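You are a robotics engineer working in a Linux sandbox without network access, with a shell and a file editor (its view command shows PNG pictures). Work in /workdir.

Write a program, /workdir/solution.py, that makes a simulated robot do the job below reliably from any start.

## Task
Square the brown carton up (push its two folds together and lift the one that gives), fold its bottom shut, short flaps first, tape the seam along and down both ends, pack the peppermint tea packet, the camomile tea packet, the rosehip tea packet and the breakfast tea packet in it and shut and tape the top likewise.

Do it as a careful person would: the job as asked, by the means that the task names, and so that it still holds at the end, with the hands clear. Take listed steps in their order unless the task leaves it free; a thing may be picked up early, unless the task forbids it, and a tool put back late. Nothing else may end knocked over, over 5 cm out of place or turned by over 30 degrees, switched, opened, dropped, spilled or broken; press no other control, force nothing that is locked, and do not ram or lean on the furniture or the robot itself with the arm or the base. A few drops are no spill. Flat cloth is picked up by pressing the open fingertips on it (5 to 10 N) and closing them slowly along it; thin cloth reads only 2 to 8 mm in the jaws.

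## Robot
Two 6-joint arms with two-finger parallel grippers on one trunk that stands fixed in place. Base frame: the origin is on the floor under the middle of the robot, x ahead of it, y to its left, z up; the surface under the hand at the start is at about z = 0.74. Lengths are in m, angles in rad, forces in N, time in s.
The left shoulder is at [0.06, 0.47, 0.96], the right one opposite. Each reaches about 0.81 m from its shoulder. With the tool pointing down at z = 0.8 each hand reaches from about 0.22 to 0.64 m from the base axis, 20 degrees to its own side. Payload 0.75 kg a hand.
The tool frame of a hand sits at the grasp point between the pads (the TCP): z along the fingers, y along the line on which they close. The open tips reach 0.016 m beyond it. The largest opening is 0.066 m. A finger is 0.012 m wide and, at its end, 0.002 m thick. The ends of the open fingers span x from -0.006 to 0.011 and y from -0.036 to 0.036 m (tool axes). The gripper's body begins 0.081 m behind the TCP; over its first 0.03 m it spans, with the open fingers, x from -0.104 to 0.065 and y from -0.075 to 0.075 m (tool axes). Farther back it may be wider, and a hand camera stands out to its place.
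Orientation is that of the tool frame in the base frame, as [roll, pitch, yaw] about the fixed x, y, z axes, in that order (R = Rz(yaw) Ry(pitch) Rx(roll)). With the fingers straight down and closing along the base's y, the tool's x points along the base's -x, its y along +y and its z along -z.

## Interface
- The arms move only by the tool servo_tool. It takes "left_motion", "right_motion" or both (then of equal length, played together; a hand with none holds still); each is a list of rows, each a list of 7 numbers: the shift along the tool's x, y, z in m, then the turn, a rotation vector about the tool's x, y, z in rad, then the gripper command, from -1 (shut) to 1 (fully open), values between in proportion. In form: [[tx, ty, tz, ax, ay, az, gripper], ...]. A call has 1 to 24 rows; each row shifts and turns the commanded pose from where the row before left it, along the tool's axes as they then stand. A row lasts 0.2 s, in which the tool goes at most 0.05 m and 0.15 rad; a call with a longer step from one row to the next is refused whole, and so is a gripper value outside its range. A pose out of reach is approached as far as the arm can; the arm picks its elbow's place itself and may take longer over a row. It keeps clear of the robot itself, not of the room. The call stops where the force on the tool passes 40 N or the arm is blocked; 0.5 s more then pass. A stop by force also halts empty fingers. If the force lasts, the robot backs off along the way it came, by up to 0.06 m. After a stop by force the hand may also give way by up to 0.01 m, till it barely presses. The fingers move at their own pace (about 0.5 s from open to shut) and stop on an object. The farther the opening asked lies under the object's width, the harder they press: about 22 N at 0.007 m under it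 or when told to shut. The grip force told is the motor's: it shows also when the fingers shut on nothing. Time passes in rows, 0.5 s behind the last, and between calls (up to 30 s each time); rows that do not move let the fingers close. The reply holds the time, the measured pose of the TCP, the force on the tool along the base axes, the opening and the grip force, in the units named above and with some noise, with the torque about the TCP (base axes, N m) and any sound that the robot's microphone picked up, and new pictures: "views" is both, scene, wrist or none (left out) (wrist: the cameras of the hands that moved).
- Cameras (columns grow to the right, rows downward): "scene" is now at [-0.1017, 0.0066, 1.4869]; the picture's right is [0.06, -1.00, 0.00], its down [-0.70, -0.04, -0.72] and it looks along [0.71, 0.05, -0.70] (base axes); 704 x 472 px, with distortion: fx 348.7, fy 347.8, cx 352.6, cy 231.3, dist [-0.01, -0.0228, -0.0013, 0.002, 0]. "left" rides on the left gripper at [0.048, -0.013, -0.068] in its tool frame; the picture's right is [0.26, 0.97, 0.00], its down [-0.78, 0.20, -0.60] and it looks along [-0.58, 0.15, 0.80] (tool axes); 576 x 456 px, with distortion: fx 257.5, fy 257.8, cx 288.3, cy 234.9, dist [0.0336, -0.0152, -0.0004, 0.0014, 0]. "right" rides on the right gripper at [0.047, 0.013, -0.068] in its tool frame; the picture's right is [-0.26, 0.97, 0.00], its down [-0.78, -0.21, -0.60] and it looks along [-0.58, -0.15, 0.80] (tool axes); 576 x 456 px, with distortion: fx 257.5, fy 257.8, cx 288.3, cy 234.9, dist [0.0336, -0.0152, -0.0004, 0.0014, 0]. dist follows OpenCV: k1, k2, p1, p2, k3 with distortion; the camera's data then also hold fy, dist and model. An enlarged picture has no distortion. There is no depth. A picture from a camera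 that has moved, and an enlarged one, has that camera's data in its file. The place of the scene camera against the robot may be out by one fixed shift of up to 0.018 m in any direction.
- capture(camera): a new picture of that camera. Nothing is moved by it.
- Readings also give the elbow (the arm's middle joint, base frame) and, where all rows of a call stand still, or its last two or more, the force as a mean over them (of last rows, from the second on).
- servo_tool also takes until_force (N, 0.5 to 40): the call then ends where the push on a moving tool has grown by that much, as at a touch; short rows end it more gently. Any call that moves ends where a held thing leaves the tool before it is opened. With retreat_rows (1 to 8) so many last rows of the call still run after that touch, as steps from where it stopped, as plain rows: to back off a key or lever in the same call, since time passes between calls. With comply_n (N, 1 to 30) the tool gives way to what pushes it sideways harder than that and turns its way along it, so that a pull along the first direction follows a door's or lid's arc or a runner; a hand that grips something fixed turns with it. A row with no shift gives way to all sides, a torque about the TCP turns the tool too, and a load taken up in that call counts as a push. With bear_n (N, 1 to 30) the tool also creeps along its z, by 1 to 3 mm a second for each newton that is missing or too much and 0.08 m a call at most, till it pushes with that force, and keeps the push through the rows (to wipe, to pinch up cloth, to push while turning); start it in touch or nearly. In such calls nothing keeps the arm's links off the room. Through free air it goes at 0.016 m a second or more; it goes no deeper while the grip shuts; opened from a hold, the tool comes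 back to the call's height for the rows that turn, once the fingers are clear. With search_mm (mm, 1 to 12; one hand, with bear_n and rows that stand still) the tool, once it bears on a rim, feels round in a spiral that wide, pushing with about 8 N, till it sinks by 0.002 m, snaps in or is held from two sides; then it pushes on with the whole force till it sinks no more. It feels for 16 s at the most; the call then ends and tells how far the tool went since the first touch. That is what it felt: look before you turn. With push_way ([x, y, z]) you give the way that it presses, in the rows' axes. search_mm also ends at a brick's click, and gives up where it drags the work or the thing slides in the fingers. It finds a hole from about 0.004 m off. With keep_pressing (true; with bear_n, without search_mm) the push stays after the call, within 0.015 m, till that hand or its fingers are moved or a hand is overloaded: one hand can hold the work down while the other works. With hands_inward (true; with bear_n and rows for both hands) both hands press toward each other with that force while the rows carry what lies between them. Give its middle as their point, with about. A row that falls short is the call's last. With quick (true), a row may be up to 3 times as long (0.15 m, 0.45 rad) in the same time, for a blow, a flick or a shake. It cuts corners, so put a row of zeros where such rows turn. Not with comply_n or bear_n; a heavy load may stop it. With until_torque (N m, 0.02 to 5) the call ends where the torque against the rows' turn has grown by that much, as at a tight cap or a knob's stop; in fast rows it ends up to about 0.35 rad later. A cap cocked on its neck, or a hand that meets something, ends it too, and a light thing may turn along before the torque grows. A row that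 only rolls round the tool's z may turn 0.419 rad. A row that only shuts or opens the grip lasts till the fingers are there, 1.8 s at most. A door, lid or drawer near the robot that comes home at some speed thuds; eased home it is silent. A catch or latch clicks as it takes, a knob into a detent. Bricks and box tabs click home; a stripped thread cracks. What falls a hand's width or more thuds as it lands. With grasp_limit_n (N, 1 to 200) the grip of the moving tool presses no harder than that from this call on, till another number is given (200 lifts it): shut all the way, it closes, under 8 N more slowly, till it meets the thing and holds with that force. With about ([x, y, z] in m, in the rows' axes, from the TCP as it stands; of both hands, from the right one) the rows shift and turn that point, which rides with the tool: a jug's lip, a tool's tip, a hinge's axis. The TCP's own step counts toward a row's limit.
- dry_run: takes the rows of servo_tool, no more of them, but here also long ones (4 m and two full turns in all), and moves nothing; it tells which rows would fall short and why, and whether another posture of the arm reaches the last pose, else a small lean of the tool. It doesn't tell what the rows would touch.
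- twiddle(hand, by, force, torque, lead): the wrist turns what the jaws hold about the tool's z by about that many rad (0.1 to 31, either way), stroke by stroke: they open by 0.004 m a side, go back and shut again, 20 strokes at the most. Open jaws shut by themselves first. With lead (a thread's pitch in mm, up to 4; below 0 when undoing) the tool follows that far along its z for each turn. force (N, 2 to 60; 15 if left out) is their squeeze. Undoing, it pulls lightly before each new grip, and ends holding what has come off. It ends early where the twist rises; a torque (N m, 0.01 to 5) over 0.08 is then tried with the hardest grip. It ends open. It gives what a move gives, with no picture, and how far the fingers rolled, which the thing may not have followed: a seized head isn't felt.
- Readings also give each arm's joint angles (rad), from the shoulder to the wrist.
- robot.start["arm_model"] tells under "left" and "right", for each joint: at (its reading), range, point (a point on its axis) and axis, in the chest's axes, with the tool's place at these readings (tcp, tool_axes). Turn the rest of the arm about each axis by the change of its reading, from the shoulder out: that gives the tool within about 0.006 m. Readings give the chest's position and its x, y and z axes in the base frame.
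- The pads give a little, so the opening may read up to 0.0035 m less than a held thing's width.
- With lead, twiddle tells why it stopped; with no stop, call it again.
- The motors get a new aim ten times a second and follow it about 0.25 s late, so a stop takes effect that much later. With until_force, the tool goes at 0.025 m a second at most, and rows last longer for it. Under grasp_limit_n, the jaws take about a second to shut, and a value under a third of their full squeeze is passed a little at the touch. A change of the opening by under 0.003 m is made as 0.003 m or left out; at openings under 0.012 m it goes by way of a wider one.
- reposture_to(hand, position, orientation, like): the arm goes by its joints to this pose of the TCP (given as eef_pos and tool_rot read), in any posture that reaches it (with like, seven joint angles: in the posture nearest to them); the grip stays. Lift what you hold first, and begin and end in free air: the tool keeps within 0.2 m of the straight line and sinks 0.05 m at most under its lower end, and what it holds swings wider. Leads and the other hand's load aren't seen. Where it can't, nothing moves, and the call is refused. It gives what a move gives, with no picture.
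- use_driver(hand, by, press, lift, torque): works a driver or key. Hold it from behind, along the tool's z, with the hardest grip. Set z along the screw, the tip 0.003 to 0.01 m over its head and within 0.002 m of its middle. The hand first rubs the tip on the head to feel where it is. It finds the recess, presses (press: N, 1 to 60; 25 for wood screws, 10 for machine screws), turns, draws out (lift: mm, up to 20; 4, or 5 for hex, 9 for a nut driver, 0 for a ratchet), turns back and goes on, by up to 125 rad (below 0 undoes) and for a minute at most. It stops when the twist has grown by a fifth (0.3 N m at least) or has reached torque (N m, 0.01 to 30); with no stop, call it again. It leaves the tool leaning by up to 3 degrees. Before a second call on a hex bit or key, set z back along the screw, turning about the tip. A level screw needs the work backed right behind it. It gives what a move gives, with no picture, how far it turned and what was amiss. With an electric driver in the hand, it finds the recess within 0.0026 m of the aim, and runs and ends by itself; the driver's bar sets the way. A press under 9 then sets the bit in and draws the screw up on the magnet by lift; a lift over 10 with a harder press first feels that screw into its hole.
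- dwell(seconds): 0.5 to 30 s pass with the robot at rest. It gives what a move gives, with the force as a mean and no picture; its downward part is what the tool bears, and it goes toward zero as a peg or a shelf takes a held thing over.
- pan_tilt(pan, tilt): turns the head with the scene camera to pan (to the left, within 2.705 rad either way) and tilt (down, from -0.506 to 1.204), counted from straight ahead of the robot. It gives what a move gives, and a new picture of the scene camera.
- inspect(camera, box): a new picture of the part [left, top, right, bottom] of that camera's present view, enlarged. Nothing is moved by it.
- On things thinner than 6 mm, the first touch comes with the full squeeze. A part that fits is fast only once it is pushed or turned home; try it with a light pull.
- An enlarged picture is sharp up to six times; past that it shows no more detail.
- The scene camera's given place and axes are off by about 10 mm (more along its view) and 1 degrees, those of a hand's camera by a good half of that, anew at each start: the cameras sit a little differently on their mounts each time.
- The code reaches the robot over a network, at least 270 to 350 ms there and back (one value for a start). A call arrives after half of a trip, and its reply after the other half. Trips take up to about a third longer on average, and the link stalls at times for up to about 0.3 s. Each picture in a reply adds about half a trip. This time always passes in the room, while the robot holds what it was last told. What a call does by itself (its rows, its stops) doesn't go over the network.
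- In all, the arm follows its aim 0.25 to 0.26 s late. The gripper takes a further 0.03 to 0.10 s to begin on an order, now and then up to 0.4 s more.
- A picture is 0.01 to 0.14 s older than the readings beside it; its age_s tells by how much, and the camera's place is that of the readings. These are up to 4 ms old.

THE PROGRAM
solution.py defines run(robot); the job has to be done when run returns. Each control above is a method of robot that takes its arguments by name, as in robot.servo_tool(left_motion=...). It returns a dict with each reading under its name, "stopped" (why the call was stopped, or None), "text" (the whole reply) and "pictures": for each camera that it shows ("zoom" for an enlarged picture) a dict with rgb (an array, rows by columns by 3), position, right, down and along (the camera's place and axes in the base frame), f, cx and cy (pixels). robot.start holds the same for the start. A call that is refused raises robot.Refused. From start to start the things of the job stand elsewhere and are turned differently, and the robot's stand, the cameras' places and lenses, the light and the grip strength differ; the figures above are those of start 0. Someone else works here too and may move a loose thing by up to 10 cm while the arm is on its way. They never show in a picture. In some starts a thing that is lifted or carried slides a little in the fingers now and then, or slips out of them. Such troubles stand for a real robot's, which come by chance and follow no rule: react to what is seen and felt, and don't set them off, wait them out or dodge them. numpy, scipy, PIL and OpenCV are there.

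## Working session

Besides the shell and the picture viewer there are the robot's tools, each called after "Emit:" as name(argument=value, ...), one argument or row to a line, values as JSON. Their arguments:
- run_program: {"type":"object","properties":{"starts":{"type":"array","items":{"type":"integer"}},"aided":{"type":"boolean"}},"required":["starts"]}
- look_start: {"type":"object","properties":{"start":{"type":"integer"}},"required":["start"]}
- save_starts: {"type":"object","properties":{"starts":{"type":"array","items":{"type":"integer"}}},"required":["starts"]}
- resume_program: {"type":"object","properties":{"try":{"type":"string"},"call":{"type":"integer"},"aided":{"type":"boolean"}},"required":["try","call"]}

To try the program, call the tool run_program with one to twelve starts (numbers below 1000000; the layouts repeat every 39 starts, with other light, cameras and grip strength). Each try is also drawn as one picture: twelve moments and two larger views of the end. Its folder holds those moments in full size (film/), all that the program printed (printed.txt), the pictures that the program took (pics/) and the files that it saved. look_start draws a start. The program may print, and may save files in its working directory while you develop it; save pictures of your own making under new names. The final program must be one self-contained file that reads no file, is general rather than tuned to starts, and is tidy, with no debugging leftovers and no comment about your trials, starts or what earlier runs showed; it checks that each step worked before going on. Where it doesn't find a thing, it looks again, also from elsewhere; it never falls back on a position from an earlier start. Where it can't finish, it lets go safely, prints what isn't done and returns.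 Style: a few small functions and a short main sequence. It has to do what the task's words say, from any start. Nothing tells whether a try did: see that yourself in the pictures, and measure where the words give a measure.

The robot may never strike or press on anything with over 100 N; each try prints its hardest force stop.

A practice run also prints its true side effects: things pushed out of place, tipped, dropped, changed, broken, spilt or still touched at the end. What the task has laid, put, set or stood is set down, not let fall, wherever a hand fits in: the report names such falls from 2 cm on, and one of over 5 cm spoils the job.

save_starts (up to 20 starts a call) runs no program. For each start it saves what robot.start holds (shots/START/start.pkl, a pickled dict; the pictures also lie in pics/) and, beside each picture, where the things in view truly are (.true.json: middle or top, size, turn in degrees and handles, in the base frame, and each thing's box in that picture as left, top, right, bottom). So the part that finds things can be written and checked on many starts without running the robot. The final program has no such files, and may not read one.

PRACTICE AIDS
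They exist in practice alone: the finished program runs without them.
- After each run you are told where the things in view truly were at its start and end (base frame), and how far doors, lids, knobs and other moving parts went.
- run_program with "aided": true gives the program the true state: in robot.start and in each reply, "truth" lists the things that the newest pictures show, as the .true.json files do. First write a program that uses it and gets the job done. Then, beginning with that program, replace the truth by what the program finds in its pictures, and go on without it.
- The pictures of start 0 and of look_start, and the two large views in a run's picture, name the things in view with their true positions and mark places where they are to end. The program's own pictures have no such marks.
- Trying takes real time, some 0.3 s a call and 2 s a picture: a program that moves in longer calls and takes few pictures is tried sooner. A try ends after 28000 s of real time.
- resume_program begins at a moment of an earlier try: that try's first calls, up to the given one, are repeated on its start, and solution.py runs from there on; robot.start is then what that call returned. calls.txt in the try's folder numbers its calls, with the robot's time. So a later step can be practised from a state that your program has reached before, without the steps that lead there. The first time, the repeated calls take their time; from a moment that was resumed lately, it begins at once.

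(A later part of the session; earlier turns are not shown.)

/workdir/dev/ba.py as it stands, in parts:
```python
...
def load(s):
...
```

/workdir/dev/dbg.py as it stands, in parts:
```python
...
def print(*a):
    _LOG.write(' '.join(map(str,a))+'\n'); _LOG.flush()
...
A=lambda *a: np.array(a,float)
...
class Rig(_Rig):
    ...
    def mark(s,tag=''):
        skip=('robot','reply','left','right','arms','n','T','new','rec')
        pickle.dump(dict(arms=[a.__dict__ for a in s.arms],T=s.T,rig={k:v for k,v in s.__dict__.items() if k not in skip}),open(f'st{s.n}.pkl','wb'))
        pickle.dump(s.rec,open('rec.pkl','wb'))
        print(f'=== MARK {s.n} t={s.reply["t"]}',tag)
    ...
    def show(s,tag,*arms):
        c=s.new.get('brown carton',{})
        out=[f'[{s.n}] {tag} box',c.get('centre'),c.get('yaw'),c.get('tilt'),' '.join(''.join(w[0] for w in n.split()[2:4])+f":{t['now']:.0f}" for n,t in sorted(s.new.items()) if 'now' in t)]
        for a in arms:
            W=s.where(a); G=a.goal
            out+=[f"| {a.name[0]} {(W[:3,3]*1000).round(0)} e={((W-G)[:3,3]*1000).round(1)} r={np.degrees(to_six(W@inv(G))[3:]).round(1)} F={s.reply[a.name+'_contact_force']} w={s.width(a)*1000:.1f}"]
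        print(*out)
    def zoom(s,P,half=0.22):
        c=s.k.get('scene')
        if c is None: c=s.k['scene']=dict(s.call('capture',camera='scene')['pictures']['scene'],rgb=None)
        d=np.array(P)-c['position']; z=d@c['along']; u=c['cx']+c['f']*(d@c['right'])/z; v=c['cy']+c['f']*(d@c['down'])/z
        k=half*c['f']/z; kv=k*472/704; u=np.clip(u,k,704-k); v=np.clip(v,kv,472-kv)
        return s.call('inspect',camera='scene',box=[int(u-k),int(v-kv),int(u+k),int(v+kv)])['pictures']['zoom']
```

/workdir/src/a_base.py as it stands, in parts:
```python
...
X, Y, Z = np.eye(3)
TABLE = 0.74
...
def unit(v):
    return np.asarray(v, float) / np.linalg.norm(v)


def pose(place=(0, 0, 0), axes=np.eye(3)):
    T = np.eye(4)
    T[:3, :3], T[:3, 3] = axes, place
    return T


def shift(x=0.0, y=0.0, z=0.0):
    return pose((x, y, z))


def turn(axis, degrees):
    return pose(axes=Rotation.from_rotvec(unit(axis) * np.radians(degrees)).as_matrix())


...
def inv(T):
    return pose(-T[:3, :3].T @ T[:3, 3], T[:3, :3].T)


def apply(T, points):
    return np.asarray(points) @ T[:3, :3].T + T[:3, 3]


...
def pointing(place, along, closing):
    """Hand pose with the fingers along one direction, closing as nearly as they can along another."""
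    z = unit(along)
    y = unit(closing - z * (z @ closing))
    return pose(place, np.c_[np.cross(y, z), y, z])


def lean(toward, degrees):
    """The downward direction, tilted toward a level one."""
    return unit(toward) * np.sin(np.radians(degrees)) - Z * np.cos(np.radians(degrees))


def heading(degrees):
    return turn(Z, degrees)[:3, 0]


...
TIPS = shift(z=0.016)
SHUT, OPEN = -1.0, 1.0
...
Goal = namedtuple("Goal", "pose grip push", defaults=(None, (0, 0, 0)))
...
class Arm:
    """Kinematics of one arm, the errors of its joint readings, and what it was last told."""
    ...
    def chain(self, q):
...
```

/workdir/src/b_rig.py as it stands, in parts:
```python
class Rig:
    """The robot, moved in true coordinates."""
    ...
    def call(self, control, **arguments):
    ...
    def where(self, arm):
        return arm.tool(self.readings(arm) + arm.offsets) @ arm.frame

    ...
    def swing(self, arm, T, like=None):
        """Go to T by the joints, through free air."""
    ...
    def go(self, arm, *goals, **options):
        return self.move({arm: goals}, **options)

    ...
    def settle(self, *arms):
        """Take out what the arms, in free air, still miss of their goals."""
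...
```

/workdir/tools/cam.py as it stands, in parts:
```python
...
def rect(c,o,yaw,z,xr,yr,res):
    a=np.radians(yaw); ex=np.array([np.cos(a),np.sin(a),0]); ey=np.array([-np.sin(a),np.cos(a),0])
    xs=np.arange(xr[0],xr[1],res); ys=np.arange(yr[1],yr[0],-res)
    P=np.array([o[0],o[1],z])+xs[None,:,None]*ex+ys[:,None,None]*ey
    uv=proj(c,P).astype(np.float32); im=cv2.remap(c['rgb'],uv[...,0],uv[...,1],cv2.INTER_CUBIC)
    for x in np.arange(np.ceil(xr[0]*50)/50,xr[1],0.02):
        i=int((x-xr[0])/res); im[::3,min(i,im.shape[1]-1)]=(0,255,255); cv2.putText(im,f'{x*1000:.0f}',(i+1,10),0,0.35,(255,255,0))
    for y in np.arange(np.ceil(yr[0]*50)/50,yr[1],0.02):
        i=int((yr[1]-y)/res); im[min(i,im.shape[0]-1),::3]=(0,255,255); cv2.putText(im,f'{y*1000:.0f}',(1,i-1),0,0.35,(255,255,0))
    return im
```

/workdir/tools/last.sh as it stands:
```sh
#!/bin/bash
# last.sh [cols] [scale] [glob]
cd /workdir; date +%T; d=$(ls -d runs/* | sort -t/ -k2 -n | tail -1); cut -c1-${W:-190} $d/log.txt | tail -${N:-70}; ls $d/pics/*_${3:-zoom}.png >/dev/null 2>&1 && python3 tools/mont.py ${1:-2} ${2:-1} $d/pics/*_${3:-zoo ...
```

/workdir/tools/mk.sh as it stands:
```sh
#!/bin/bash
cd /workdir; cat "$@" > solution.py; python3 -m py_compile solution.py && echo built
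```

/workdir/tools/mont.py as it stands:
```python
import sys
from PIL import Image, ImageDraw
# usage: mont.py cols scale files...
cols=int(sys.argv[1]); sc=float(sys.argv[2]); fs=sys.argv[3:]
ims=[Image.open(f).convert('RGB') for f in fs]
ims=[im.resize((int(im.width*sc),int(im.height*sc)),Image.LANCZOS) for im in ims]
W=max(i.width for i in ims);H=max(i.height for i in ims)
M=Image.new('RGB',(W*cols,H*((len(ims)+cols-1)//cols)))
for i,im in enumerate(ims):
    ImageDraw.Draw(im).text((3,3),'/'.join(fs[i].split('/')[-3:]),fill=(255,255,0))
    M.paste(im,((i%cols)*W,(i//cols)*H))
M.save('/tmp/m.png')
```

```bash
cd /workdir && cat > dev/f1.py <<'EOF'
def run(robot):
    g=Rig(robot,('014_start28',31)); L,R=g.arms
    for a,P,dirs in ((R,A(0.38,-0.30,TABLE),((X,0),(Y-X,35))),(L,A(0.56,0.3,TABLE),((-Y,0),(-Y,35)))):
      for d,ln in dirs:
        T=pointing(P,lean(d,ln),Y)
        g.swing(a,shift(z=0.13)@T); g.show('above',a)
        g.go(a,shift(z=0.006)@T,speed=0.1); g.show('near',a)
        for F in ((0,0,-3),(0,0,-18),(6,0,-18),(-6,0,-18),(0,6,-18),(0,-6,-18)):
            g.go(a,Goal(T,push=F),rest=2); g.show(f'F{F}',a)
        g.go(a,T,shift(z=0.2)@T); g.mark()
EOF
tools/mk.sh src/a_base.py src/b_rig.py dev/dbg.py dev/f1.py
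cat > dev/fr3.py <<'EOF'
import pickle,sys,glob
exec(open('/workdir/src/a_base.py').read())
np.set_printoptions(precision=2,suppress=True,linewidth=200)
rec=pickle.load(open(sorted(glob.glob('/workdir/runs/*/rec.pkl'))[-1],'rb'))
rec=[r for r in rec if np.any(r['push'])]
for i in range(0,len(rec),6):
    G=rec[i:i+6]; a=Arm(G[0]['h'],1 if G[0]['h']=='left' else -1); tau=[];dq=[]
    for r in G:
        T,P,H=a.chain(r['q']); tip=(T@TIPS)[:3,3]
        tau.append((np.cross(tip-P,r['F'])*H).sum(1)); dq.append(r['q']-r['qc'])
    tau=np.array(tau); dq=np.array(dq); tau-=tau.mean(0); dq-=dq.mean(0)
    print(a.name,'K',(tau*dq).sum(0)/(dq*dq).sum(0),'tau sd',tau.std(0),'corr',(tau*dq).mean(0)/tau.std(0)/dq.std(0))
EOF
```

```text
built
```

Emit:
resume_program(
  try="014_start28",
  call=31,
  aided=true,
)

```text
start 28: the program crashed; ended at 73 s after 2 calls; force stops 1, the hardest at 56 N; side effects: tea carton back bottom is still touched; tea carton right bottom is still touched; picture: runs/015_start28/film.png
truly, at the start (base frame, m): brown carton middle [0.438, -0.094, 0.742], turned -89.0 degrees; peppermint tea packet middle [0.347, 0.184, 0.759], turned -4.0 degrees; brown carton inside top [0.396, -0.094, 0.818], turned -89.0 degrees; camomile tea packet middle [0.47, 0.312, 0.759], turned -43.0 degrees; rosehip tea packet middle [0.492, 0.157, 0.759], turned 72.0 degrees; breakfast tea packet middle [0.655, 0.24, 0.759], turned -165.0 degrees; brown carton left bottom flap middle [0.355, -0.06, 0.748], turned to 0.0 degrees (shut 90.0, open 0.0); brown carton front bottom flap middle [0.352, -0.095, 0.742], turned to 0.0 degrees (shut 90.0, open 0.0); brown carton left wall middle [0.438, -0.058, 0.748], turned to 2.0 degrees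 (shut 90.0, open 0.0); brown carton back bottom flap middle [0.355, -0.245, 0.751], turned to 0.0 degrees (shut 90.0, open 0.0); brown carton back wall middle [0.442, -0.243, 0.751], turned to 178.0 degrees (shut 90.0, open 0.0); brown carton left top flap middle [0.52, -0.057, 0.748], turned to 0.0 degrees (shut 90.0, open 0.0); brown carton front top flap middle [0.525, -0.092, 0.742], turned to 0.0 degrees (shut 90.0, open 0.0); brown carton back top flap middle [0.528, -0.242, 0.751], turned to 0.0 degrees (shut 90.0, open 0.0)
truly, at the end (base frame, m): brown carton middle [0.481, -0.09, 0.746], turned -88.0 degrees; peppermint tea packet middle [0.347, 0.184, 0.759], turned -4.0 degrees; camomile tea packet middle [0.47, 0.312, 0.759], turned -43.0 degrees; rosehip tea packet middle [0.5, 0.158, 0.759], turned 79.0 degrees; breakfast tea packet middle [0.655, 0.24, 0.759], turned -165.0 degrees; brown carton right bottom flap middle [0.398, -0.214, 0.815], turned to 0.2 degrees (shut 90.0, open 0.0); brown carton right wall middle [0.48, -0.211, 0.822], turned to 83.3 degrees (shut 90.0, open 0.0); brown carton back bottom flap middle [0.384, -0.112, 0.89], turned to 0.8 degrees (shut 90.0, open 0.0); brown carton right top flap middle [0.562, -0.207, 0.828], turned to -0.0 degrees (shut 90.0, open 0.0); brown carton front bottom flap middle [0.395, -0.094, 0.742], turned to 4.8 degrees (shut 90.0, open 0.0); brown carton back wall middle [0.469, -0.108, 0.898], turned to 96.7 degrees (shut 90.0, open 0.0); brown carton back top flap middle [0.555, -0.104, 0.905], turned to 0.0 degrees (shut 90.0, open 0.0); red tape gun middle [0.576, -0.466, 0.769], turned 10.0 degrees; brown carton left bottom flap middle [0.389, 0.009, 0.815], turned to 0.0 degrees (shut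 90.0, open 0.0); brown carton left wall middle [0.471, 0.013, 0.822], turned to 83.3 degrees (shut 90.0, open 0.0); brown carton left top flap middle [0.553, 0.016, 0.829], turned to 0.0 degrees (shut 90.0, open 0.0)
truly, parts that move: brown carton left bottom flap turns from 90 (shut) to 0 (open) degrees: 0 at the start, 0 to 0 on the way, 0 at the end; brown carton front bottom flap turns from 90 (shut) to 0 (open) degrees: 0 at the start, 0 to 5.2 on the way, 4.8 at the end; brown carton left wall turns from 90 (shut) to 0 (open) degrees: 2 at the start, 2 to 86.8 on the way, 83.3 at the end; brown carton back bottom flap turns from 90 (shut) to 0 (open) degrees: 0 at the start, 0 to 0.8 on the way, 0.8 at the end; brown carton back wall turns from 90 (shut) to 0 (open) degrees: 178 at the start, 93.2 to 178 on the way, 96.7 at the end; brown carton left top flap turns from 90 (shut) to 0 (open) degrees: 0 at the start, 0 to 0 on the way, 0 at the end; brown carton front top flap turns from 90 (shut) to 0 (open) degrees: 0 at the start, 0 to 0 on the way, 0 at the end; brown carton back top flap turns from 90 (shut) to 0 (open) degrees: 0 at the start, 0 to 0 on the way, 0 at the end
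Traceback (most recent call last):
  File "solution.py", line 332, in run
    g.go(a,shift(z=0.006)@T,speed=0.1); g.show('near',a)
    ~~~~^^^^^^^^^^^^^^^^^^^^^^^^^^^^^^
  File "solution.py", line 210, in go
    return self.move({arm: goals}, **options)
           ~~~~~~~~~^^^^^^^^^^^^^^^^^^^^^^^^^
  File "solution.py", line 310, in move
    r=_Rig.move(s,paths,**k)
  File "solution.py", line 234, in move
    self.check(reply)
    ~~~~~~~~~~^^^^^^^
  File "solution.py", line 207, in check
    raise Trouble(f"a move was stopped: {reply['stopped']}")
<run_path>.Trouble: a move was stopped: stopped in row 7 (right hand): the force on the tool passed its limit at 56 N (the readings are from after the stop); the commanded pose is now the measured one
```

```bash
cd /workdir && W=400 N=80 tools/last.sh | sed 's/box.*| \([lr]\) /\1 /' | grep -v 'F(' ; python3 dev/fr3.py
```

```text
02:07:16
[32] above r [ 380. -300.  870.] e=[ 0.5 -0.4  0.5] r=[-0.  -0.1  0.2] F=[0.8, -0.5, 2.4] w=0.0
   [33] >> ['stops so far: 1, the hardest at 56 N', 'stopped in row 7 (right hand): the force on the tool passed its limit at 56 N (the readings are from after the stop); the commanded pose is now the measured one']
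```

```bash
cd /workdir
cat > dev/f1.py <<'EOF'
def run(robot):
    g=Rig(robot,('014_start28',31)); L,R=g.arms
    g.k['scene']=dict(g.call('pan_tilt',pan=-0.12,tilt=0.85)['pictures']['scene'],rgb=None); pics=[]
    P=A(0.33,-0.1,1.12); view=unit(P+A(0,-0.08,0)-g.k['scene']['position'])
    g.swing(R,pointing(P,Y-view*(Y@view),view)); T=R.goal
    for roll,grip in ((0,SHUT),(-90,SHUT),(-90,OPEN),(90,OPEN)):
        try: g.swing(R,T@turn(Z,roll))
        except Trouble as e: print(e); continue
        g.go(R,Goal(R.goal,grip),rest=3); pics.append((g.zoom(P+A(0,-0.08,0),0.17),g.where(R)))
    pickle.dump(pics,open('grip.pkl','wb'))
    g.go(R,Goal(R.goal,SHUT))
    for a,P,dirs in ((R,A(0.33,-0.38,TABLE),((X,0),)),(L,A(0.56,0.3,TABLE),((-Y,0),(-Y,35)))):
      for d,ln in dirs:
        T=pointing(P,lean(d,ln),Y)
        g.swing(a,shift(z=0.25)@T); g.show('above',a)
        g.go(a,shift(z=0.006)@T,speed=0.1); g.show('near',a)
        for F in ((0,0,-3),(0,0,-18),(6,0,-18),(-6,0,-18),(0,6,-18),(0,-6,-18)):
            g.go(a,Goal(T,push=F),rest=2); g.show(f'F{F}',a)
        g.go(a,T,shift(z=0.2)@T); g.mark()
EOF
tools/mk.sh src/a_base.py src/b_rig.py dev/dbg.py dev/f1.py
```

```text
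built
```

Emit:
resume_program(
  try="014_start28",
  call=31,
)

```text
start 28: the program ran to its end; ended at 152 s after 42 calls; force stops 0; side effects: none; picture: runs/016_start28/film.png
truly, at the start (base frame, m): brown carton middle [0.438, -0.094, 0.742], turned -89.0 degrees; peppermint tea packet middle [0.347, 0.184, 0.759], turned -4.0 degrees; brown carton inside top [0.396, -0.094, 0.818], turned -89.0 degrees; camomile tea packet middle [0.47, 0.312, 0.759], turned -43.0 degrees; rosehip tea packet middle [0.492, 0.157, 0.759], turned 72.0 degrees; breakfast tea packet middle [0.655, 0.24, 0.759], turned -165.0 degrees; brown carton left bottom flap middle [0.355, -0.06, 0.748], turned to 0.0 degrees (shut 90.0, open 0.0); brown carton front bottom flap middle [0.352, -0.095, 0.742], turned to 0.0 degrees (shut 90.0, open 0.0); brown carton left wall middle [0.438, -0.058, 0.748], turned to 2.0 degrees (shut 90.0, open 0.0); brown carton back bottom flap middle [0.355, -0.245, 0.751], turned to 0.0 degrees (shut 90.0, open 0.0); brown carton back wall middle [0.442, -0.243, 0.751], turned to 178.0 degrees (shut 90.0, open 0.0); brown carton left top flap middle [0.52, -0.057, 0.748], turned to 0.0 degrees (shut 90.0, open 0.0); brown carton front top flap middle [0.525, -0.092, 0.742], turned to 0.0 degrees (shut 90.0, open 0.0); brown carton back top flap middle [0.528, -0.242, 0.751], turned to 0.0 degrees (shut 90.0, open 0.0)
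truly, at the end (base frame, m): brown carton middle [0.463, -0.1, 0.742], turned -88.0 degrees; peppermint tea packet middle [0.347, 0.184, 0.759], turned -4.0 degrees; camomile tea packet middle [0.47, 0.312, 0.759], turned -43.0 degrees; rosehip tea packet middle [0.5, 0.158, 0.759], turned 79.0 degrees; breakfast tea packet middle [0.655, 0.24, 0.759], turned -165.0 degrees; brown carton right bottom flap middle [0.384, -0.224, 0.818], turned to -0.0 degrees (shut 90.0, open 0.0); brown carton right wall middle [0.466, -0.221, 0.818], turned to 82.6 degrees (shut 90.0, open 0.0); brown carton back bottom flap middle [0.377, -0.121, 0.894], turned to 0.0 degrees (shut 90.0, open 0.0); brown carton back wall middle [0.463, -0.119, 0.894], turned to 97.4 degrees (shut 90.0, open 0.0); brown carton right top flap middle [0.549, -0.219, 0.818], turned to -0.0 degrees (shut 90.0, open 0.0); brown carton left top flap middle [0.543, 0.005, 0.818], turned to 0.0 degrees (shut 90.0, open 0.0); brown carton left wall middle [0.46, 0.002, 0.818], turned to 82.6 degrees (shut 90.0, open 0.0); red tape gun middle [0.576, -0.466, 0.769], turned 10.0 degrees; brown carton front bottom flap middle [0.377, -0.102, 0.742], turned to 0.9 degrees (shut 90.0, open 0.0); brown carton back top flap middle [0.55, -0.117, 0.894], turned to 0.0 degrees (shut 90.0, open 0.0); brown carton left bottom flap middle [0.378, 0.0, 0.818], turned to 0.0 degrees (shut 90.0, open 0.0)
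truly, parts that move: brown carton left bottom flap turns from 90 (shut) to 0 (open) degrees: 0 at the start, 0 to 0 on the way, 0 at the end; brown carton front bottom flap turns from 90 (shut) to 0 (open) degrees: 0 at the start, 0 to 0.9 on the way, 0.9 at the end; brown carton left wall turns from 90 (shut) to 0 (open) degrees: 2 at the start, 2 to 82.6 on the way, 82.6 at the end; brown carton back bottom flap turns from 90 (shut) to 0 (open) degrees: 0 at the start, 0 to 0 on the way, 0 at the end; brown carton back wall turns from 90 (shut) to 0 (open) degrees: 178 at the start, 97.4 to 178 on the way, 97.4 at the end; brown carton left top flap turns from 90 (shut) to 0 (open) degrees: 0 at the start, 0 to 0 on the way, 0 at the end; brown carton front top flap turns from 90 (shut) to 0 (open) degrees: 0 at the start, 0 to 0.2 on the way, 0.2 at the end; brown carton back top flap turns from 90 (shut) to 0 (open) degrees: 0 at the start, 0 to 0 on the way, 0 at the end
```

```bash
cd /workdir && W=400 N=80 tools/last.sh | sed 's/box.*| \([lr]\) /\1 /' | grep -v 'F(' ; python3 dev/fr3.py; cat > dev/gshape.py <<'EOF'
import pickle,sys,glob
exec(open('/workdir/src/a_base.py').read())
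pics=pickle.load(open(sorted(glob.glob('/workdir/runs/*/grip.pkl'))[-1],'rb'))
dR=Rotation.from_rotvec(np.radians([0.65,0.61,1.39])).as_matrix(); dp=np.array([16.87,1.27,-11.08])/1000
ims=[]
for c,T in pics:
    T=T@inv(TIPS); cp=c['position']+dp; cR=dR@np.array([c['right'],c['down'],c['along']]).T
    ax=0 if abs(unit(T[:3,3]-cp)@T[:3,1])>0.7 else 1
    print(apply(inv(T),cp))
    res=0.0004; zs=np.arange(0.03,-0.25,-res); xs=np.arange(0.115,-0.115,-res)
    P=np.zeros((len(xs),len(zs),3)); P[...,2]=zs; P[...,ax]=xs[:,None]
    d=(apply(T,P)-cp)@cR; u=(c['cx']+c['f']*d[...,0]/d[...,2]).astype('f'); v=(c['cy']+c['f']*d[...,1]/d[...,2]).astype('f')
    im=cv2.remap(((c['rgb']/255.)**0.5*255).astype('uint8'),u,v,cv2.INTER_CUBIC)
    for z in np.arange(0.02,-0.25,-0.02): i=int((0.03-z)/res); im[::4,i]=(255,0,0); cv2.putText(im,f'{z*1000:.0f}',(i+1,10),0,0.35,(255,0,0))
    for x in np.arange(0.1,-0.11,-0.02): i=int((0.115-x)/res); im[i,::4]=(255,0,0); cv2.putText(im,'xy'[ax]+f'{x*1000:.0f}',(1,i-1),0,0.35,(255,0,0))
    ims.append(im[...,::-1])
while len(ims)<4: ims.append(ims[0]*0)
cv2.imwrite('/tmp/m.png',np.vstack([np.hstack(ims[:2]),np.hstack(ims[2:])]))
EOF
python3 dev/gshape.py
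```

```text
02:09:54
[47] above r [ 329. -380.  992.] e=[-0.9  0.3  2.5] r=[ 0.  -0.4 -0.5] F=[-2.7, 0.3, -2.7] w=0.0
[48] near r [ 330. -381.  748.] e=[-0.4 -0.5  1.5] r=[ 0.1  0.1 -0.5] F=[1.1, 1.2, 2.0] w=0.0
=== MARK 55 t=113.0 
[56] above l [560. 301. 992.] e=[0.  0.6 2.4] r=[-0.2 -0.3 -0.3] F=[-9.1, 3.5, -2.6] w=0.0
[57] near l [560. 301. 749.] e=[-0.3  0.6  2.7] r=[-0.  -0.1 -0.4] F=[-0.2, -0.1, 2.5] w=0.0
=== MARK 64 t=132.7 
[65] above l [560. 301. 988.] e=[ 0.5  0.9 -2.4] r=[-0.1  0.2  0.1] F=[8.2, -0.8, 1.6] w=0.0
[66] near l [561. 300. 749.] e=[ 0.8 -0.3  2.8] r=[-0.1 -0.3 -0.3] F=[-5.6, -0.3, 3.0] w=0.0
=== MARK 73 t=151.7 
right K [ 75.98 218.62 208.65  51.19  76.05  -0.  ] tau sd [1.36 1.42 1.81 0.56 0.91 0.  ] corr [ 0.99  0.9   0.93  0.97  0.97 -0.4 ]
left K [ 87.1  349.17 280.99  48.34 119.48  -0.  ] tau sd [2.71 3.02 2.96 0.93 1.63 0.  ] corr [ 1.    0.99  0.93  0.99  0.88 -0.55]
left K [ 86.39 296.49 272.96  47.23  70.3   -0.  ] tau sd [2.68 3.05 2.4  0.99 1.04 0.  ] corr [ 0.98  0.99  0.91  0.99  0.97 -0.01]
[ 3.84329131e-04 -5.50932598e-01 -5.72601139e-02]
[ 0.549927   -0.00291251 -0.05445824]
[ 0.54932839 -0.00288489 -0.05342702]
[-0.5485     -0.0008163  -0.05417598]
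```

View /tmp/m.png

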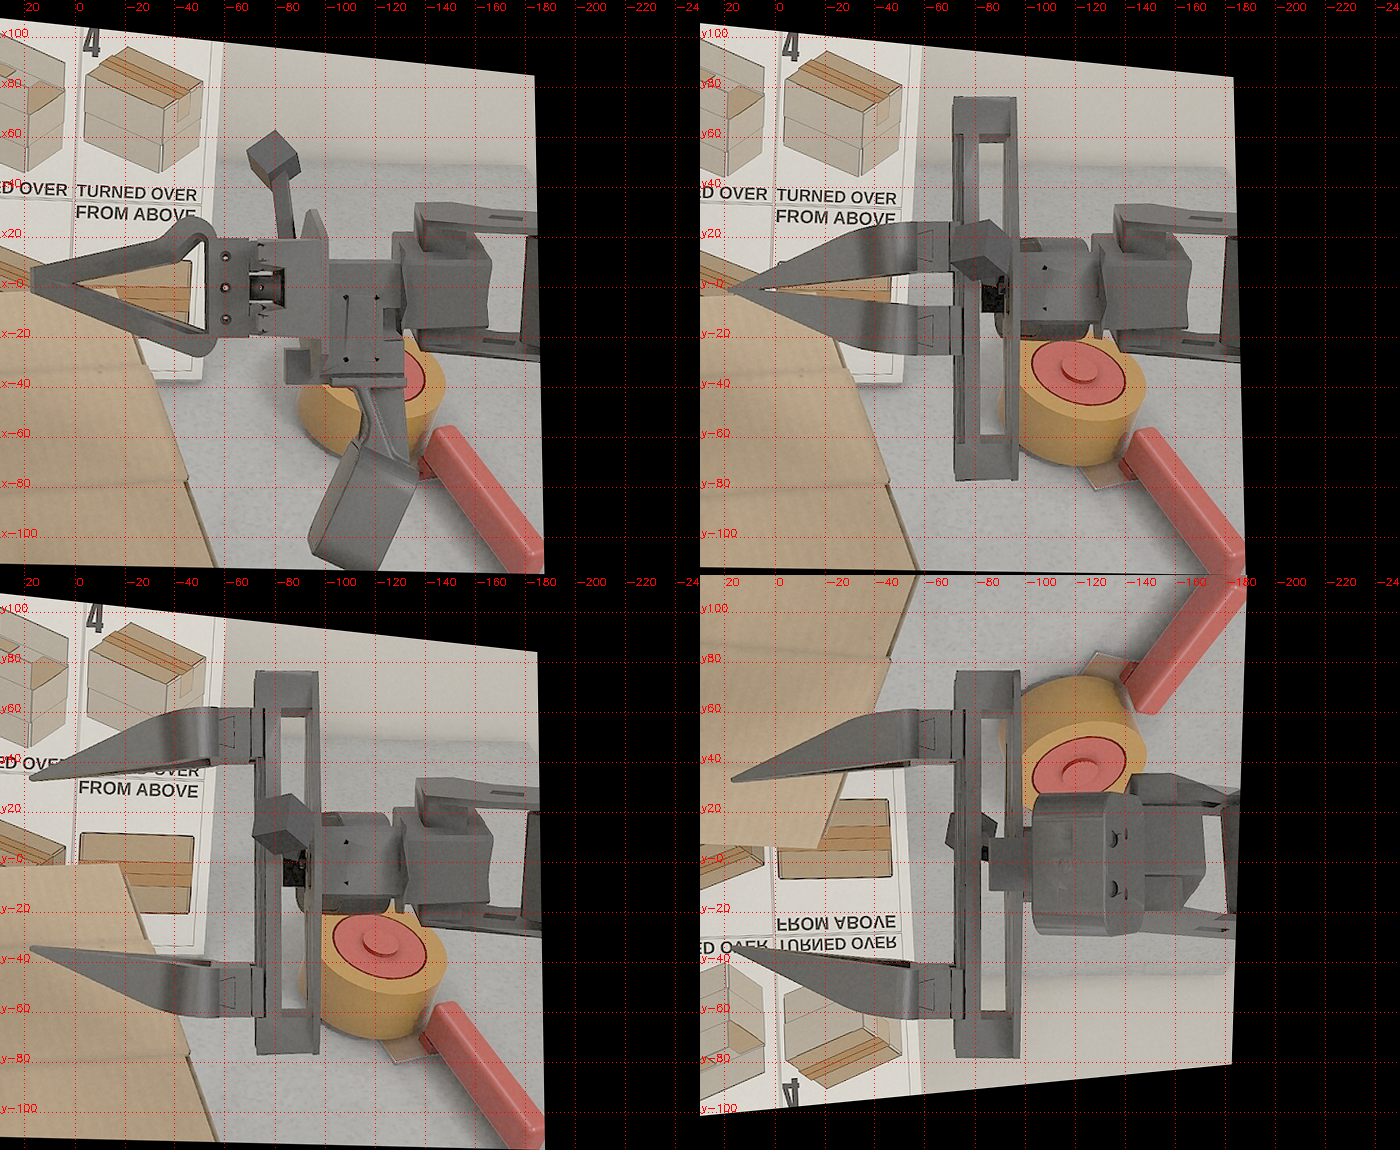

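```bash
cd /workdir
sed -i 's/^STIFFNESS = .*/STIFFNESS = np.array([85, 280, 250, 48, 72, 10.0])        # N m per rad/' src/a_base.py
cat >> dev/dbg.py <<'EOF'
def gun_true(g):
    t=g.T['red tape gun']; return pose(t['centre'])@turn(Z,t['yaw'])
ROLLER=shift(0.1415,-0.0505)
def gunpose(P,travel,tilt):
    d=heading(travel); return pose(P,np.c_[-Z,-d,np.cross(Z,d)])@turn(Z,tilt)
def gun_show(g,tag):
    t=g.new.get('red tape gun',{}); W=g.where(g.right)@inv(ROLLER)
    if t: print('   gun: centre in model frame',(apply(inv(W),t['centre'])*1000).round(1),'handle',(apply(inv(W),t['handles'][0])*1000-A(-93.5,-16.5,0)).round(1) if 'handles' in t else '',t['size'],{k:v for k,v in t.items() if k not in('name','centre','size','yaw','tilt','foot_top_z','handles')},[n for n in g.new if not n.startswith('brown') and 'packet' not in n])
    g.show(tag,g.right)
EOF
cat > dev/f2.py <<'EOF'
def run(robot):
    g=Rig(robot,('014_start28',31)); L,R=g.arms
    g.k['scene']=dict(g.call('pan_tilt',pan=-0.12,tilt=0.85)['pictures']['scene'],rgb=None)
    g.T['red tape gun']={'centre':[0.576,-0.466,0.769],'yaw':10}
    G=gun_true(g); H=pointing([-0.029,-0.0165,-0.022],lean(X,35),Y); T=G@H
    g.go(R,Goal(shift(z=0.08)@T,0.3)); g.go(R,T,speed=0.06); g.settle(R); gun_show(g,'at')
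    g.go(R,Goal(T,SHUT),rest=3,views='wrist'); gun_show(g,'shut'); g.zoom(G[:3,3])
    R.frame=TIPS@inv(H)@ROLLER; R.load=(4.4,A(-0.115,0.05,0))
    g.go(R,shift(z=0.12)@R.goal,speed=0.08,views='wrist'); gun_show(g,'lifted')
    P=A(0.45,-0.36,TABLE+0.012)
    g.go(R,gunpose(P+Z*0.06,180,0),views='wrist'); gun_show(g,'upright'); g.zoom(P+Z*0.1); g.mark()
    g.go(R,gunpose(P+Z*0.01,180,10),speed=0.06); g.settle(R); gun_show(g,'near')
    g.go(R,Goal(gunpose(P,180,10),push=(0,0,-5)),speed=0.03,views='wrist'); gun_show(g,'press'); g.zoom(P,0.12)
    for d in (0.03,0.06,0.12):
        g.go(R,Goal(gunpose(P-X*d,180,10),push=(0,0,-5)),speed=0.03,views='wrist'); gun_show(g,f'd {d}'); g.zoom(P-X*0.05,0.12)
    g.mark()
EOF
tools/mk.sh src/a_base.py src/b_rig.py dev/dbg.py dev/f2.py
```

```text
built
```

Emit:
resume_program(
  try="014_start28",
  call=31,
  aided=true,
)

```text
start 28: the program ran to its end; ended at 100 s after 19 calls; force stops 0; side effects: tape gun is still touched; picture: runs/017_start28/film.png
truly, at the start (base frame, m): brown carton middle [0.438, -0.094, 0.742], turned -89.0 degrees; peppermint tea packet middle [0.347, 0.184, 0.759], turned -4.0 degrees; brown carton inside top [0.396, -0.094, 0.818], turned -89.0 degrees; camomile tea packet middle [0.47, 0.312, 0.759], turned -43.0 degrees; rosehip tea packet middle [0.492, 0.157, 0.759], turned 72.0 degrees; breakfast tea packet middle [0.655, 0.24, 0.759], turned -165.0 degrees; brown carton left bottom flap middle [0.355, -0.06, 0.748], turned to 0.0 degrees (shut 90.0, open 0.0); brown carton front bottom flap middle [0.352, -0.095, 0.742], turned to 0.0 degrees (shut 90.0, open 0.0); brown carton left wall middle [0.438, -0.058, 0.748], turned to 2.0 degrees (shut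 90.0, open 0.0); brown carton back bottom flap middle [0.355, -0.245, 0.751], turned to 0.0 degrees (shut 90.0, open 0.0); brown carton back wall middle [0.442, -0.243, 0.751], turned to 178.0 degrees (shut 90.0, open 0.0); brown carton left top flap middle [0.52, -0.057, 0.748], turned to 0.0 degrees (shut 90.0, open 0.0); brown carton front top flap middle [0.525, -0.092, 0.742], turned to 0.0 degrees (shut 90.0, open 0.0); brown carton back top flap middle [0.528, -0.242, 0.751], turned to 0.0 degrees (shut 90.0, open 0.0)
truly, at the end (base frame, m): brown carton middle [0.463, -0.1, 0.742], turned -88.0 degrees; peppermint tea packet middle [0.347, 0.184, 0.759], turned -4.0 degrees; camomile tea packet middle [0.47, 0.312, 0.759], turned -43.0 degrees; rosehip tea packet middle [0.5, 0.158, 0.759], turned 79.0 degrees; breakfast tea packet middle [0.655, 0.24, 0.759], turned -165.0 degrees; red tape gun middle [0.365, -0.366, 0.901], turned -14.0 degrees; brown carton right bottom flap middle [0.384, -0.224, 0.818], turned to -0.0 degrees (shut 90.0, open 0.0); brown carton right wall middle [0.466, -0.221, 0.818], turned to 82.6 degrees (shut 90.0, open 0.0); brown carton back bottom flap middle [0.377, -0.121, 0.894], turned to 0.0 degrees (shut 90.0, open 0.0); brown carton back wall middle [0.463, -0.119, 0.894], turned to 97.4 degrees (shut 90.0, open 0.0); brown carton right top flap middle [0.549, -0.219, 0.818], turned to -0.0 degrees (shut 90.0, open 0.0); brown carton front bottom flap middle [0.377, -0.102, 0.742], turned to 0.9 degrees (shut 90.0, open 0.0); brown carton back top flap middle [0.55, -0.117, 0.894], turned to 0.0 degrees (shut 90.0, open 0.0); brown carton left bottom flap middle [0.378, 0.0, 0.818], turned to 0.0 degrees (shut 90.0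, open 0.0); brown carton left wall middle [0.46, 0.002, 0.818], turned to 82.6 degrees (shut 90.0, open 0.0); brown carton front top flap middle [0.549, -0.098, 0.742], turned to 0.2 degrees (shut 90.0, open 0.0)
truly, parts that move: brown carton left bottom flap turns from 90 (shut) to 0 (open) degrees: 0 at the start, 0 to 0 on the way, 0 at the end; brown carton front bottom flap turns from 90 (shut) to 0 (open) degrees: 0 at the start, 0 to 0.9 on the way, 0.9 at the end; brown carton left wall turns from 90 (shut) to 0 (open) degrees: 2 at the start, 2 to 82.6 on the way, 82.6 at the end; brown carton back bottom flap turns from 90 (shut) to 0 (open) degrees: 0 at the start, 0 to 0 on the way, 0 at the end; brown carton back wall turns from 90 (shut) to 0 (open) degrees: 178 at the start, 97.4 to 178 on the way, 97.4 at the end; brown carton left top flap turns from 90 (shut) to 0 (open) degrees: 0 at the start, 0 to 0 on the way, 0 at the end; brown carton front top flap turns from 90 (shut) to 0 (open) degrees: 0 at the start, 0 to 0.2 on the way, 0.2 at the end; brown carton back top flap turns from 90 (shut) to 0 (open) degrees: 0 at the start, 0 to 0 on the way, 0 at the end
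```

```bash
cd /workdir && W=400 N=80 tools/last.sh 3 0.75 | sed 's/box.*| \([lr]\) /\1 /'
```

```text
02:12:19
   gun: centre in model frame [106.  -33.4  -1.8] handle [275.8 -34.1 -55.7] [0.307, 0.125, 0.058] {} ['red tape gun']
[35] at r [ 551. -488.  747.] e=[ 1.1 -0.4  0. ] r=[ 0.  -0.2 -0.1] F=[-1.6, 0.3, 3.7] w=42.9
   gun: centre in model frame [106.2 -37.4  -1.8] handle [275.6 -41.2 -55.3] [0.307, 0.125, 0.058] {} ['red tape gun']
[36] shut r [ 552. -487.  747.] e=[1.5 0.6 0.2] r=[-0.  -0.2 -0.1] F=[-2.7, -0.8, 3.0] w=22.2
   gun: centre in model frame [ 2.7 -4.5  0. ] handle [ 2.8 -5.3  4.5] [0.307, 0.125, 0.058] {} ['red tape gun']
[38] lifted r [ 723. -489.  880.] e=[-1.5  2.5 -8.7] r=[ 0.7  0.6 -0.2] F=[-0.5, -1.1, -8.9] w=21.8
   gun: centre in model frame [ 19.1 -12.6   2.9] handle [ 20.1 -16.2   6.4] [0.307, 0.125, 0.058] {} ['red tape gun']
[39] upright r [ 456. -354.  815.] e=[5.5 5.9 2.9] r=[ 0.9 -1.2 -0.1] F=[-0.8, 0.0, -2.2] w=21.8
=== MARK 40 t=85.7 
   gun: centre in model frame [ 16.7 -11.9   3.1] handle [ 17.3 -15.4   6. ] [0.307, 0.125, 0.058] {} ['red tape gun']
[42] near r [ 458. -350.  772.] e=[ 7.9  9.8 10.2] r=[ 1.6 -1.4 -0.4] F=[2.3, 0.6, 14.2] w=21.8
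   gun: centre in model frame [ 15.6 -12.    4.1] handle [ 16.  -14.5   4.9] [0.307, 0.125, 0.058] {} ['red tape gun']
[43] press r [ 460. -347.  771.] e=[ 9.6 13.2 19.1] r=[ 2.2 -2.  -0.2] F=[0.1, 0.9, 27.0] w=21.8
   gun: centre in model frame [11.6 -6.4  2.9] handle [ 15.  -19.2   4.3] [0.307, 0.125, 0.058] {} ['red tape gun']
[45] d 0.03 r [ 436. -349.  767.] e=[15.6 11.2 14.6] r=[ 1.5 -3.2  0.6] F=[4.3, 1.8, 17.6] w=23.3
   gun: centre in model frame [ 8.8 -1.7  3.1] handle [ 13.8 -21.    1.7] [0.307, 0.125, 0.058] {} ['red tape gun']
[47] d 0.06 r [ 408. -356.  762.] e=[17.8  4.1  9.7] r=[ 0.8 -3.2  0.2] F=[5.0, 0.5, 12.7] w=24.4
   gun: centre in model frame [4.5 2.4 5. ] handle [ 13.9 -22.7  -3. ] [0.307, 0.125, 0.058] {} ['red tape gun']
[49] d 0.12 r [ 343. -361.  756.] e=[13.2 -1.4  3.8] r=[-0.1 -2.6  0.2] F=[4.6, 0.8, 9.4] w=26.3
=== MARK 50 t=98.8 
```

View /tmp/m.png

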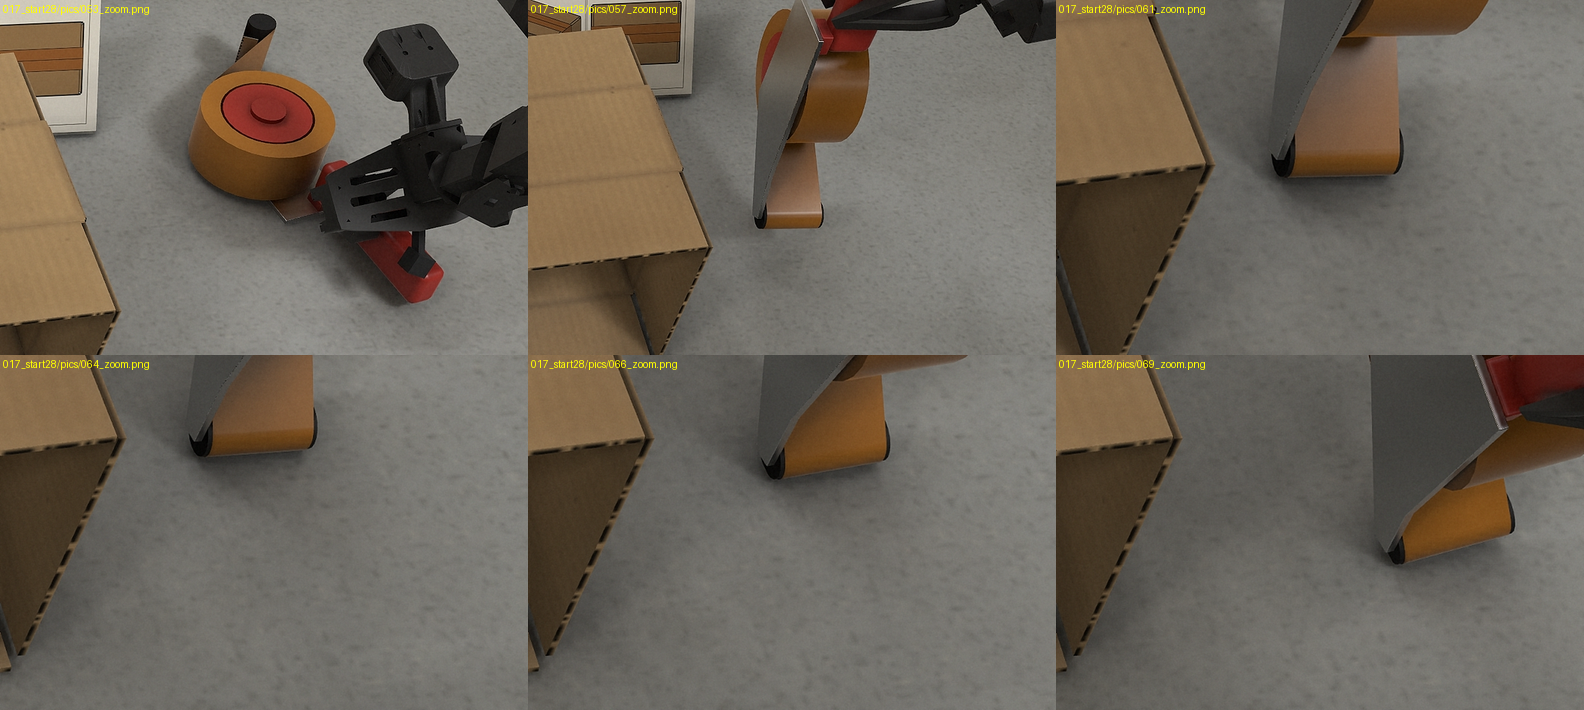

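```bash
cd /workdir && cat > dev/chk.py <<'EOF'
import pickle,sys,glob
exec(open('/workdir/src/a_base.py').read())
out=[]
for s,x in ((28,[16.87,1.27,-11.08,0.65,0.61,1.39]),(5,[11.09,5.86,-25.43,-0.47,0.94,1.02])):
    D=pickle.load(open(f'/workdir/runs/013_start{s}/cal.pkl','rb'))
    dR=Rotation.from_rotvec(np.radians(x[3:])).as_matrix(); dp=np.array(x[:3])/1000; ims=[]
    for c in (D['zs'][0],D['zs'][2]):
        cp=c['position']+dp; cR=dR@np.array([c['right'],c['down'],c['along']]).T; im=c['rgb'][...,::-1].copy()
        def P(p):
            d=(p-cp)@cR; return np.round(np.c_[c['cx']+c['f']*d[:,0]/d[:,2],c['cy']+c['f']*d[:,1]/d[:,2]]*16).astype(int)
        for n,t in D['T'].items():
            if 'packet' in n:
                T=pose(t['centre'])@turn(Z,t['yaw']); cv2.polylines(im,[P(apply(T,np.array([[1,1,1],[1,-1,1],[-1,-1,1],[-1,1,1]])*np.array(t['size'])/2))],True,(255,0,255),1,cv2.LINE_AA,4)
            if n=='brown carton':
                T=pose(t['centre'])@turn(Z,t['yaw']); cv2.polylines(im,[P(apply(T,np.array([[-.11,.124,0],[.26,.124,0.01],[.26,-.124,0.01],[-.11,-.124,0]])))],True,(255,0,255),1,cv2.LINE_AA,4)
        ims.append(im)
    out.append(np.hstack(ims))
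cv2.imwrite('/tmp/m.png',np.vstack(out))
for s in (28,5,0):
    st=pickle.load(open(f'/workdir/shots/{s}/start.pkl','rb')); m=st['arm_model']['right']
    print(st['chest position'],{k:(v if k!='joints' else [j['point'] for j in v][:2]) for k,v in m.items()})
EOF
python3 dev/chk.py
```

```text
[-0.0001, 0.0, 0.9599] {'at': [0.92433, 0.37298, 0.0, 1.16344, 0.00087, 1.62874, 0.91612], 'range': [[-3.05433, 3.05433], [-1.81514, 1.22173], [0.0, 0.0], [0.03491, 3.10669], [-3.05433, 3.05433], [-1.8326, 2.19911], [-3.05433, 3.05433]], 'point': [[0.06, -0.47, -0.048], [0.06, -0.47, 0.0], [0.06, -0.47, 0.0], [0.1593, -0.3385, 0.2577], [0.2797, -0.1789, 0.2645], [0.3399, -0.0992, 0.268], [0.3383, -0.1011, 0.1633]], 'axis': [[0.0, 0.0, 1.0], [-0.7982, 0.6024, 0.0], [0.0, 0.0, 0.0], [-0.7982, 0.6024, 0.0], [0.6021, 0.7977, 0.0343], [-0.7982, 0.6024, 0.0009], [-0.0149, -0.0182, -0.9997]], 'slides': [False, False, False, False, False, False, False], 'tcp': [0.337, -0.1028, 0.0683], 'tool_axes': [[-0.9999, -0.0072, 0.0142], [-0.0075, 0.9998, -0.0181], [-0.0141, -0.0182, -0.9997]]}
[-0.0001, -0.0, 0.9598] {'at': [0.98018, 0.62081, 0.0, 0.97005, 0.00209, 1.57429, 0.97215], 'range': [[-3.05433, 3.05433], [-1.81514, 1.22173], [0.0, 0.0], [0.03491, 3.10669], [-3.05433, 3.05433], [-1.8326, 2.19911], [-3.05433, 3.05433]], 'point': [[0.06, -0.47, -0.0481], [0.06, -0.47, 0.0], [0.06, -0.47, 0.0], [0.1842, -0.2848, 0.2094], [0.2955, -0.1187, 0.2054], [0.3512, -0.0357, 0.2034], [0.3497, -0.0376, 0.0986]], 'axis': [[0.0, 0.0, 1.0], [-0.8306, 0.5569, 0.0], [0.0, 0.0, 0.0], [-0.8306, 0.5569, 0.0], [0.5568, 0.8304, -0.0201], [-0.8305, 0.557, 0.0021], [-0.0149, -0.0184, -0.9997]], 'slides': [False, False, False, False, False, False, False], 'tcp': [0.3483, -0.0394, 0.0037], 'tool_axes': [[-0.9999, -0.0071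, 0.0142], [-0.0073, 0.9998, -0.0183], [-0.0141, -0.0184, -0.9997]]}
[-0.0, -0.0, 0.9599] {'at': [1.07477, 0.43127, 0.0, 0.9252, 0.00035, 1.80956, 1.06744], 'range': [[-3.05433, 3.05433], [-1.81514, 1.22173], [0.0, 0.0], [0.03491, 3.10669], [-3.05433, 3.05433], [-1.8326, 2.19911], [-3.05433, 3.05433]], 'point': [[0.06, -0.47, -0.0481], [0.06, -0.47, 0.0], [0.06, -0.47, 0.0], [0.1454, -0.3121, 0.2476], [0.2384, -0.1403, 0.2902], [0.285, -0.0543, 0.3114], [0.2837, -0.0565, 0.2067]], 'axis': [[0.0, 0.0, 1.0], [-0.8795, 0.4759, 0.0], [0.0, 0.0, 0.0], [-0.8795, 0.4759, 0.0], [0.4651, 0.8594, 0.2127], [-0.8795, 0.4759, 0.0004], [-0.0119, -0.0213, -0.9997]], 'slides': [False, False, False, False, False, False, False], 'tcp': [0.2826, -0.0586, 0.1117], 'tool_axes': [[-0.9999, -0.0065, 0.0113], [-0.0068, 0.9998, -0.0212], [-0.0111, -0.0213, -0.9997]]}
```

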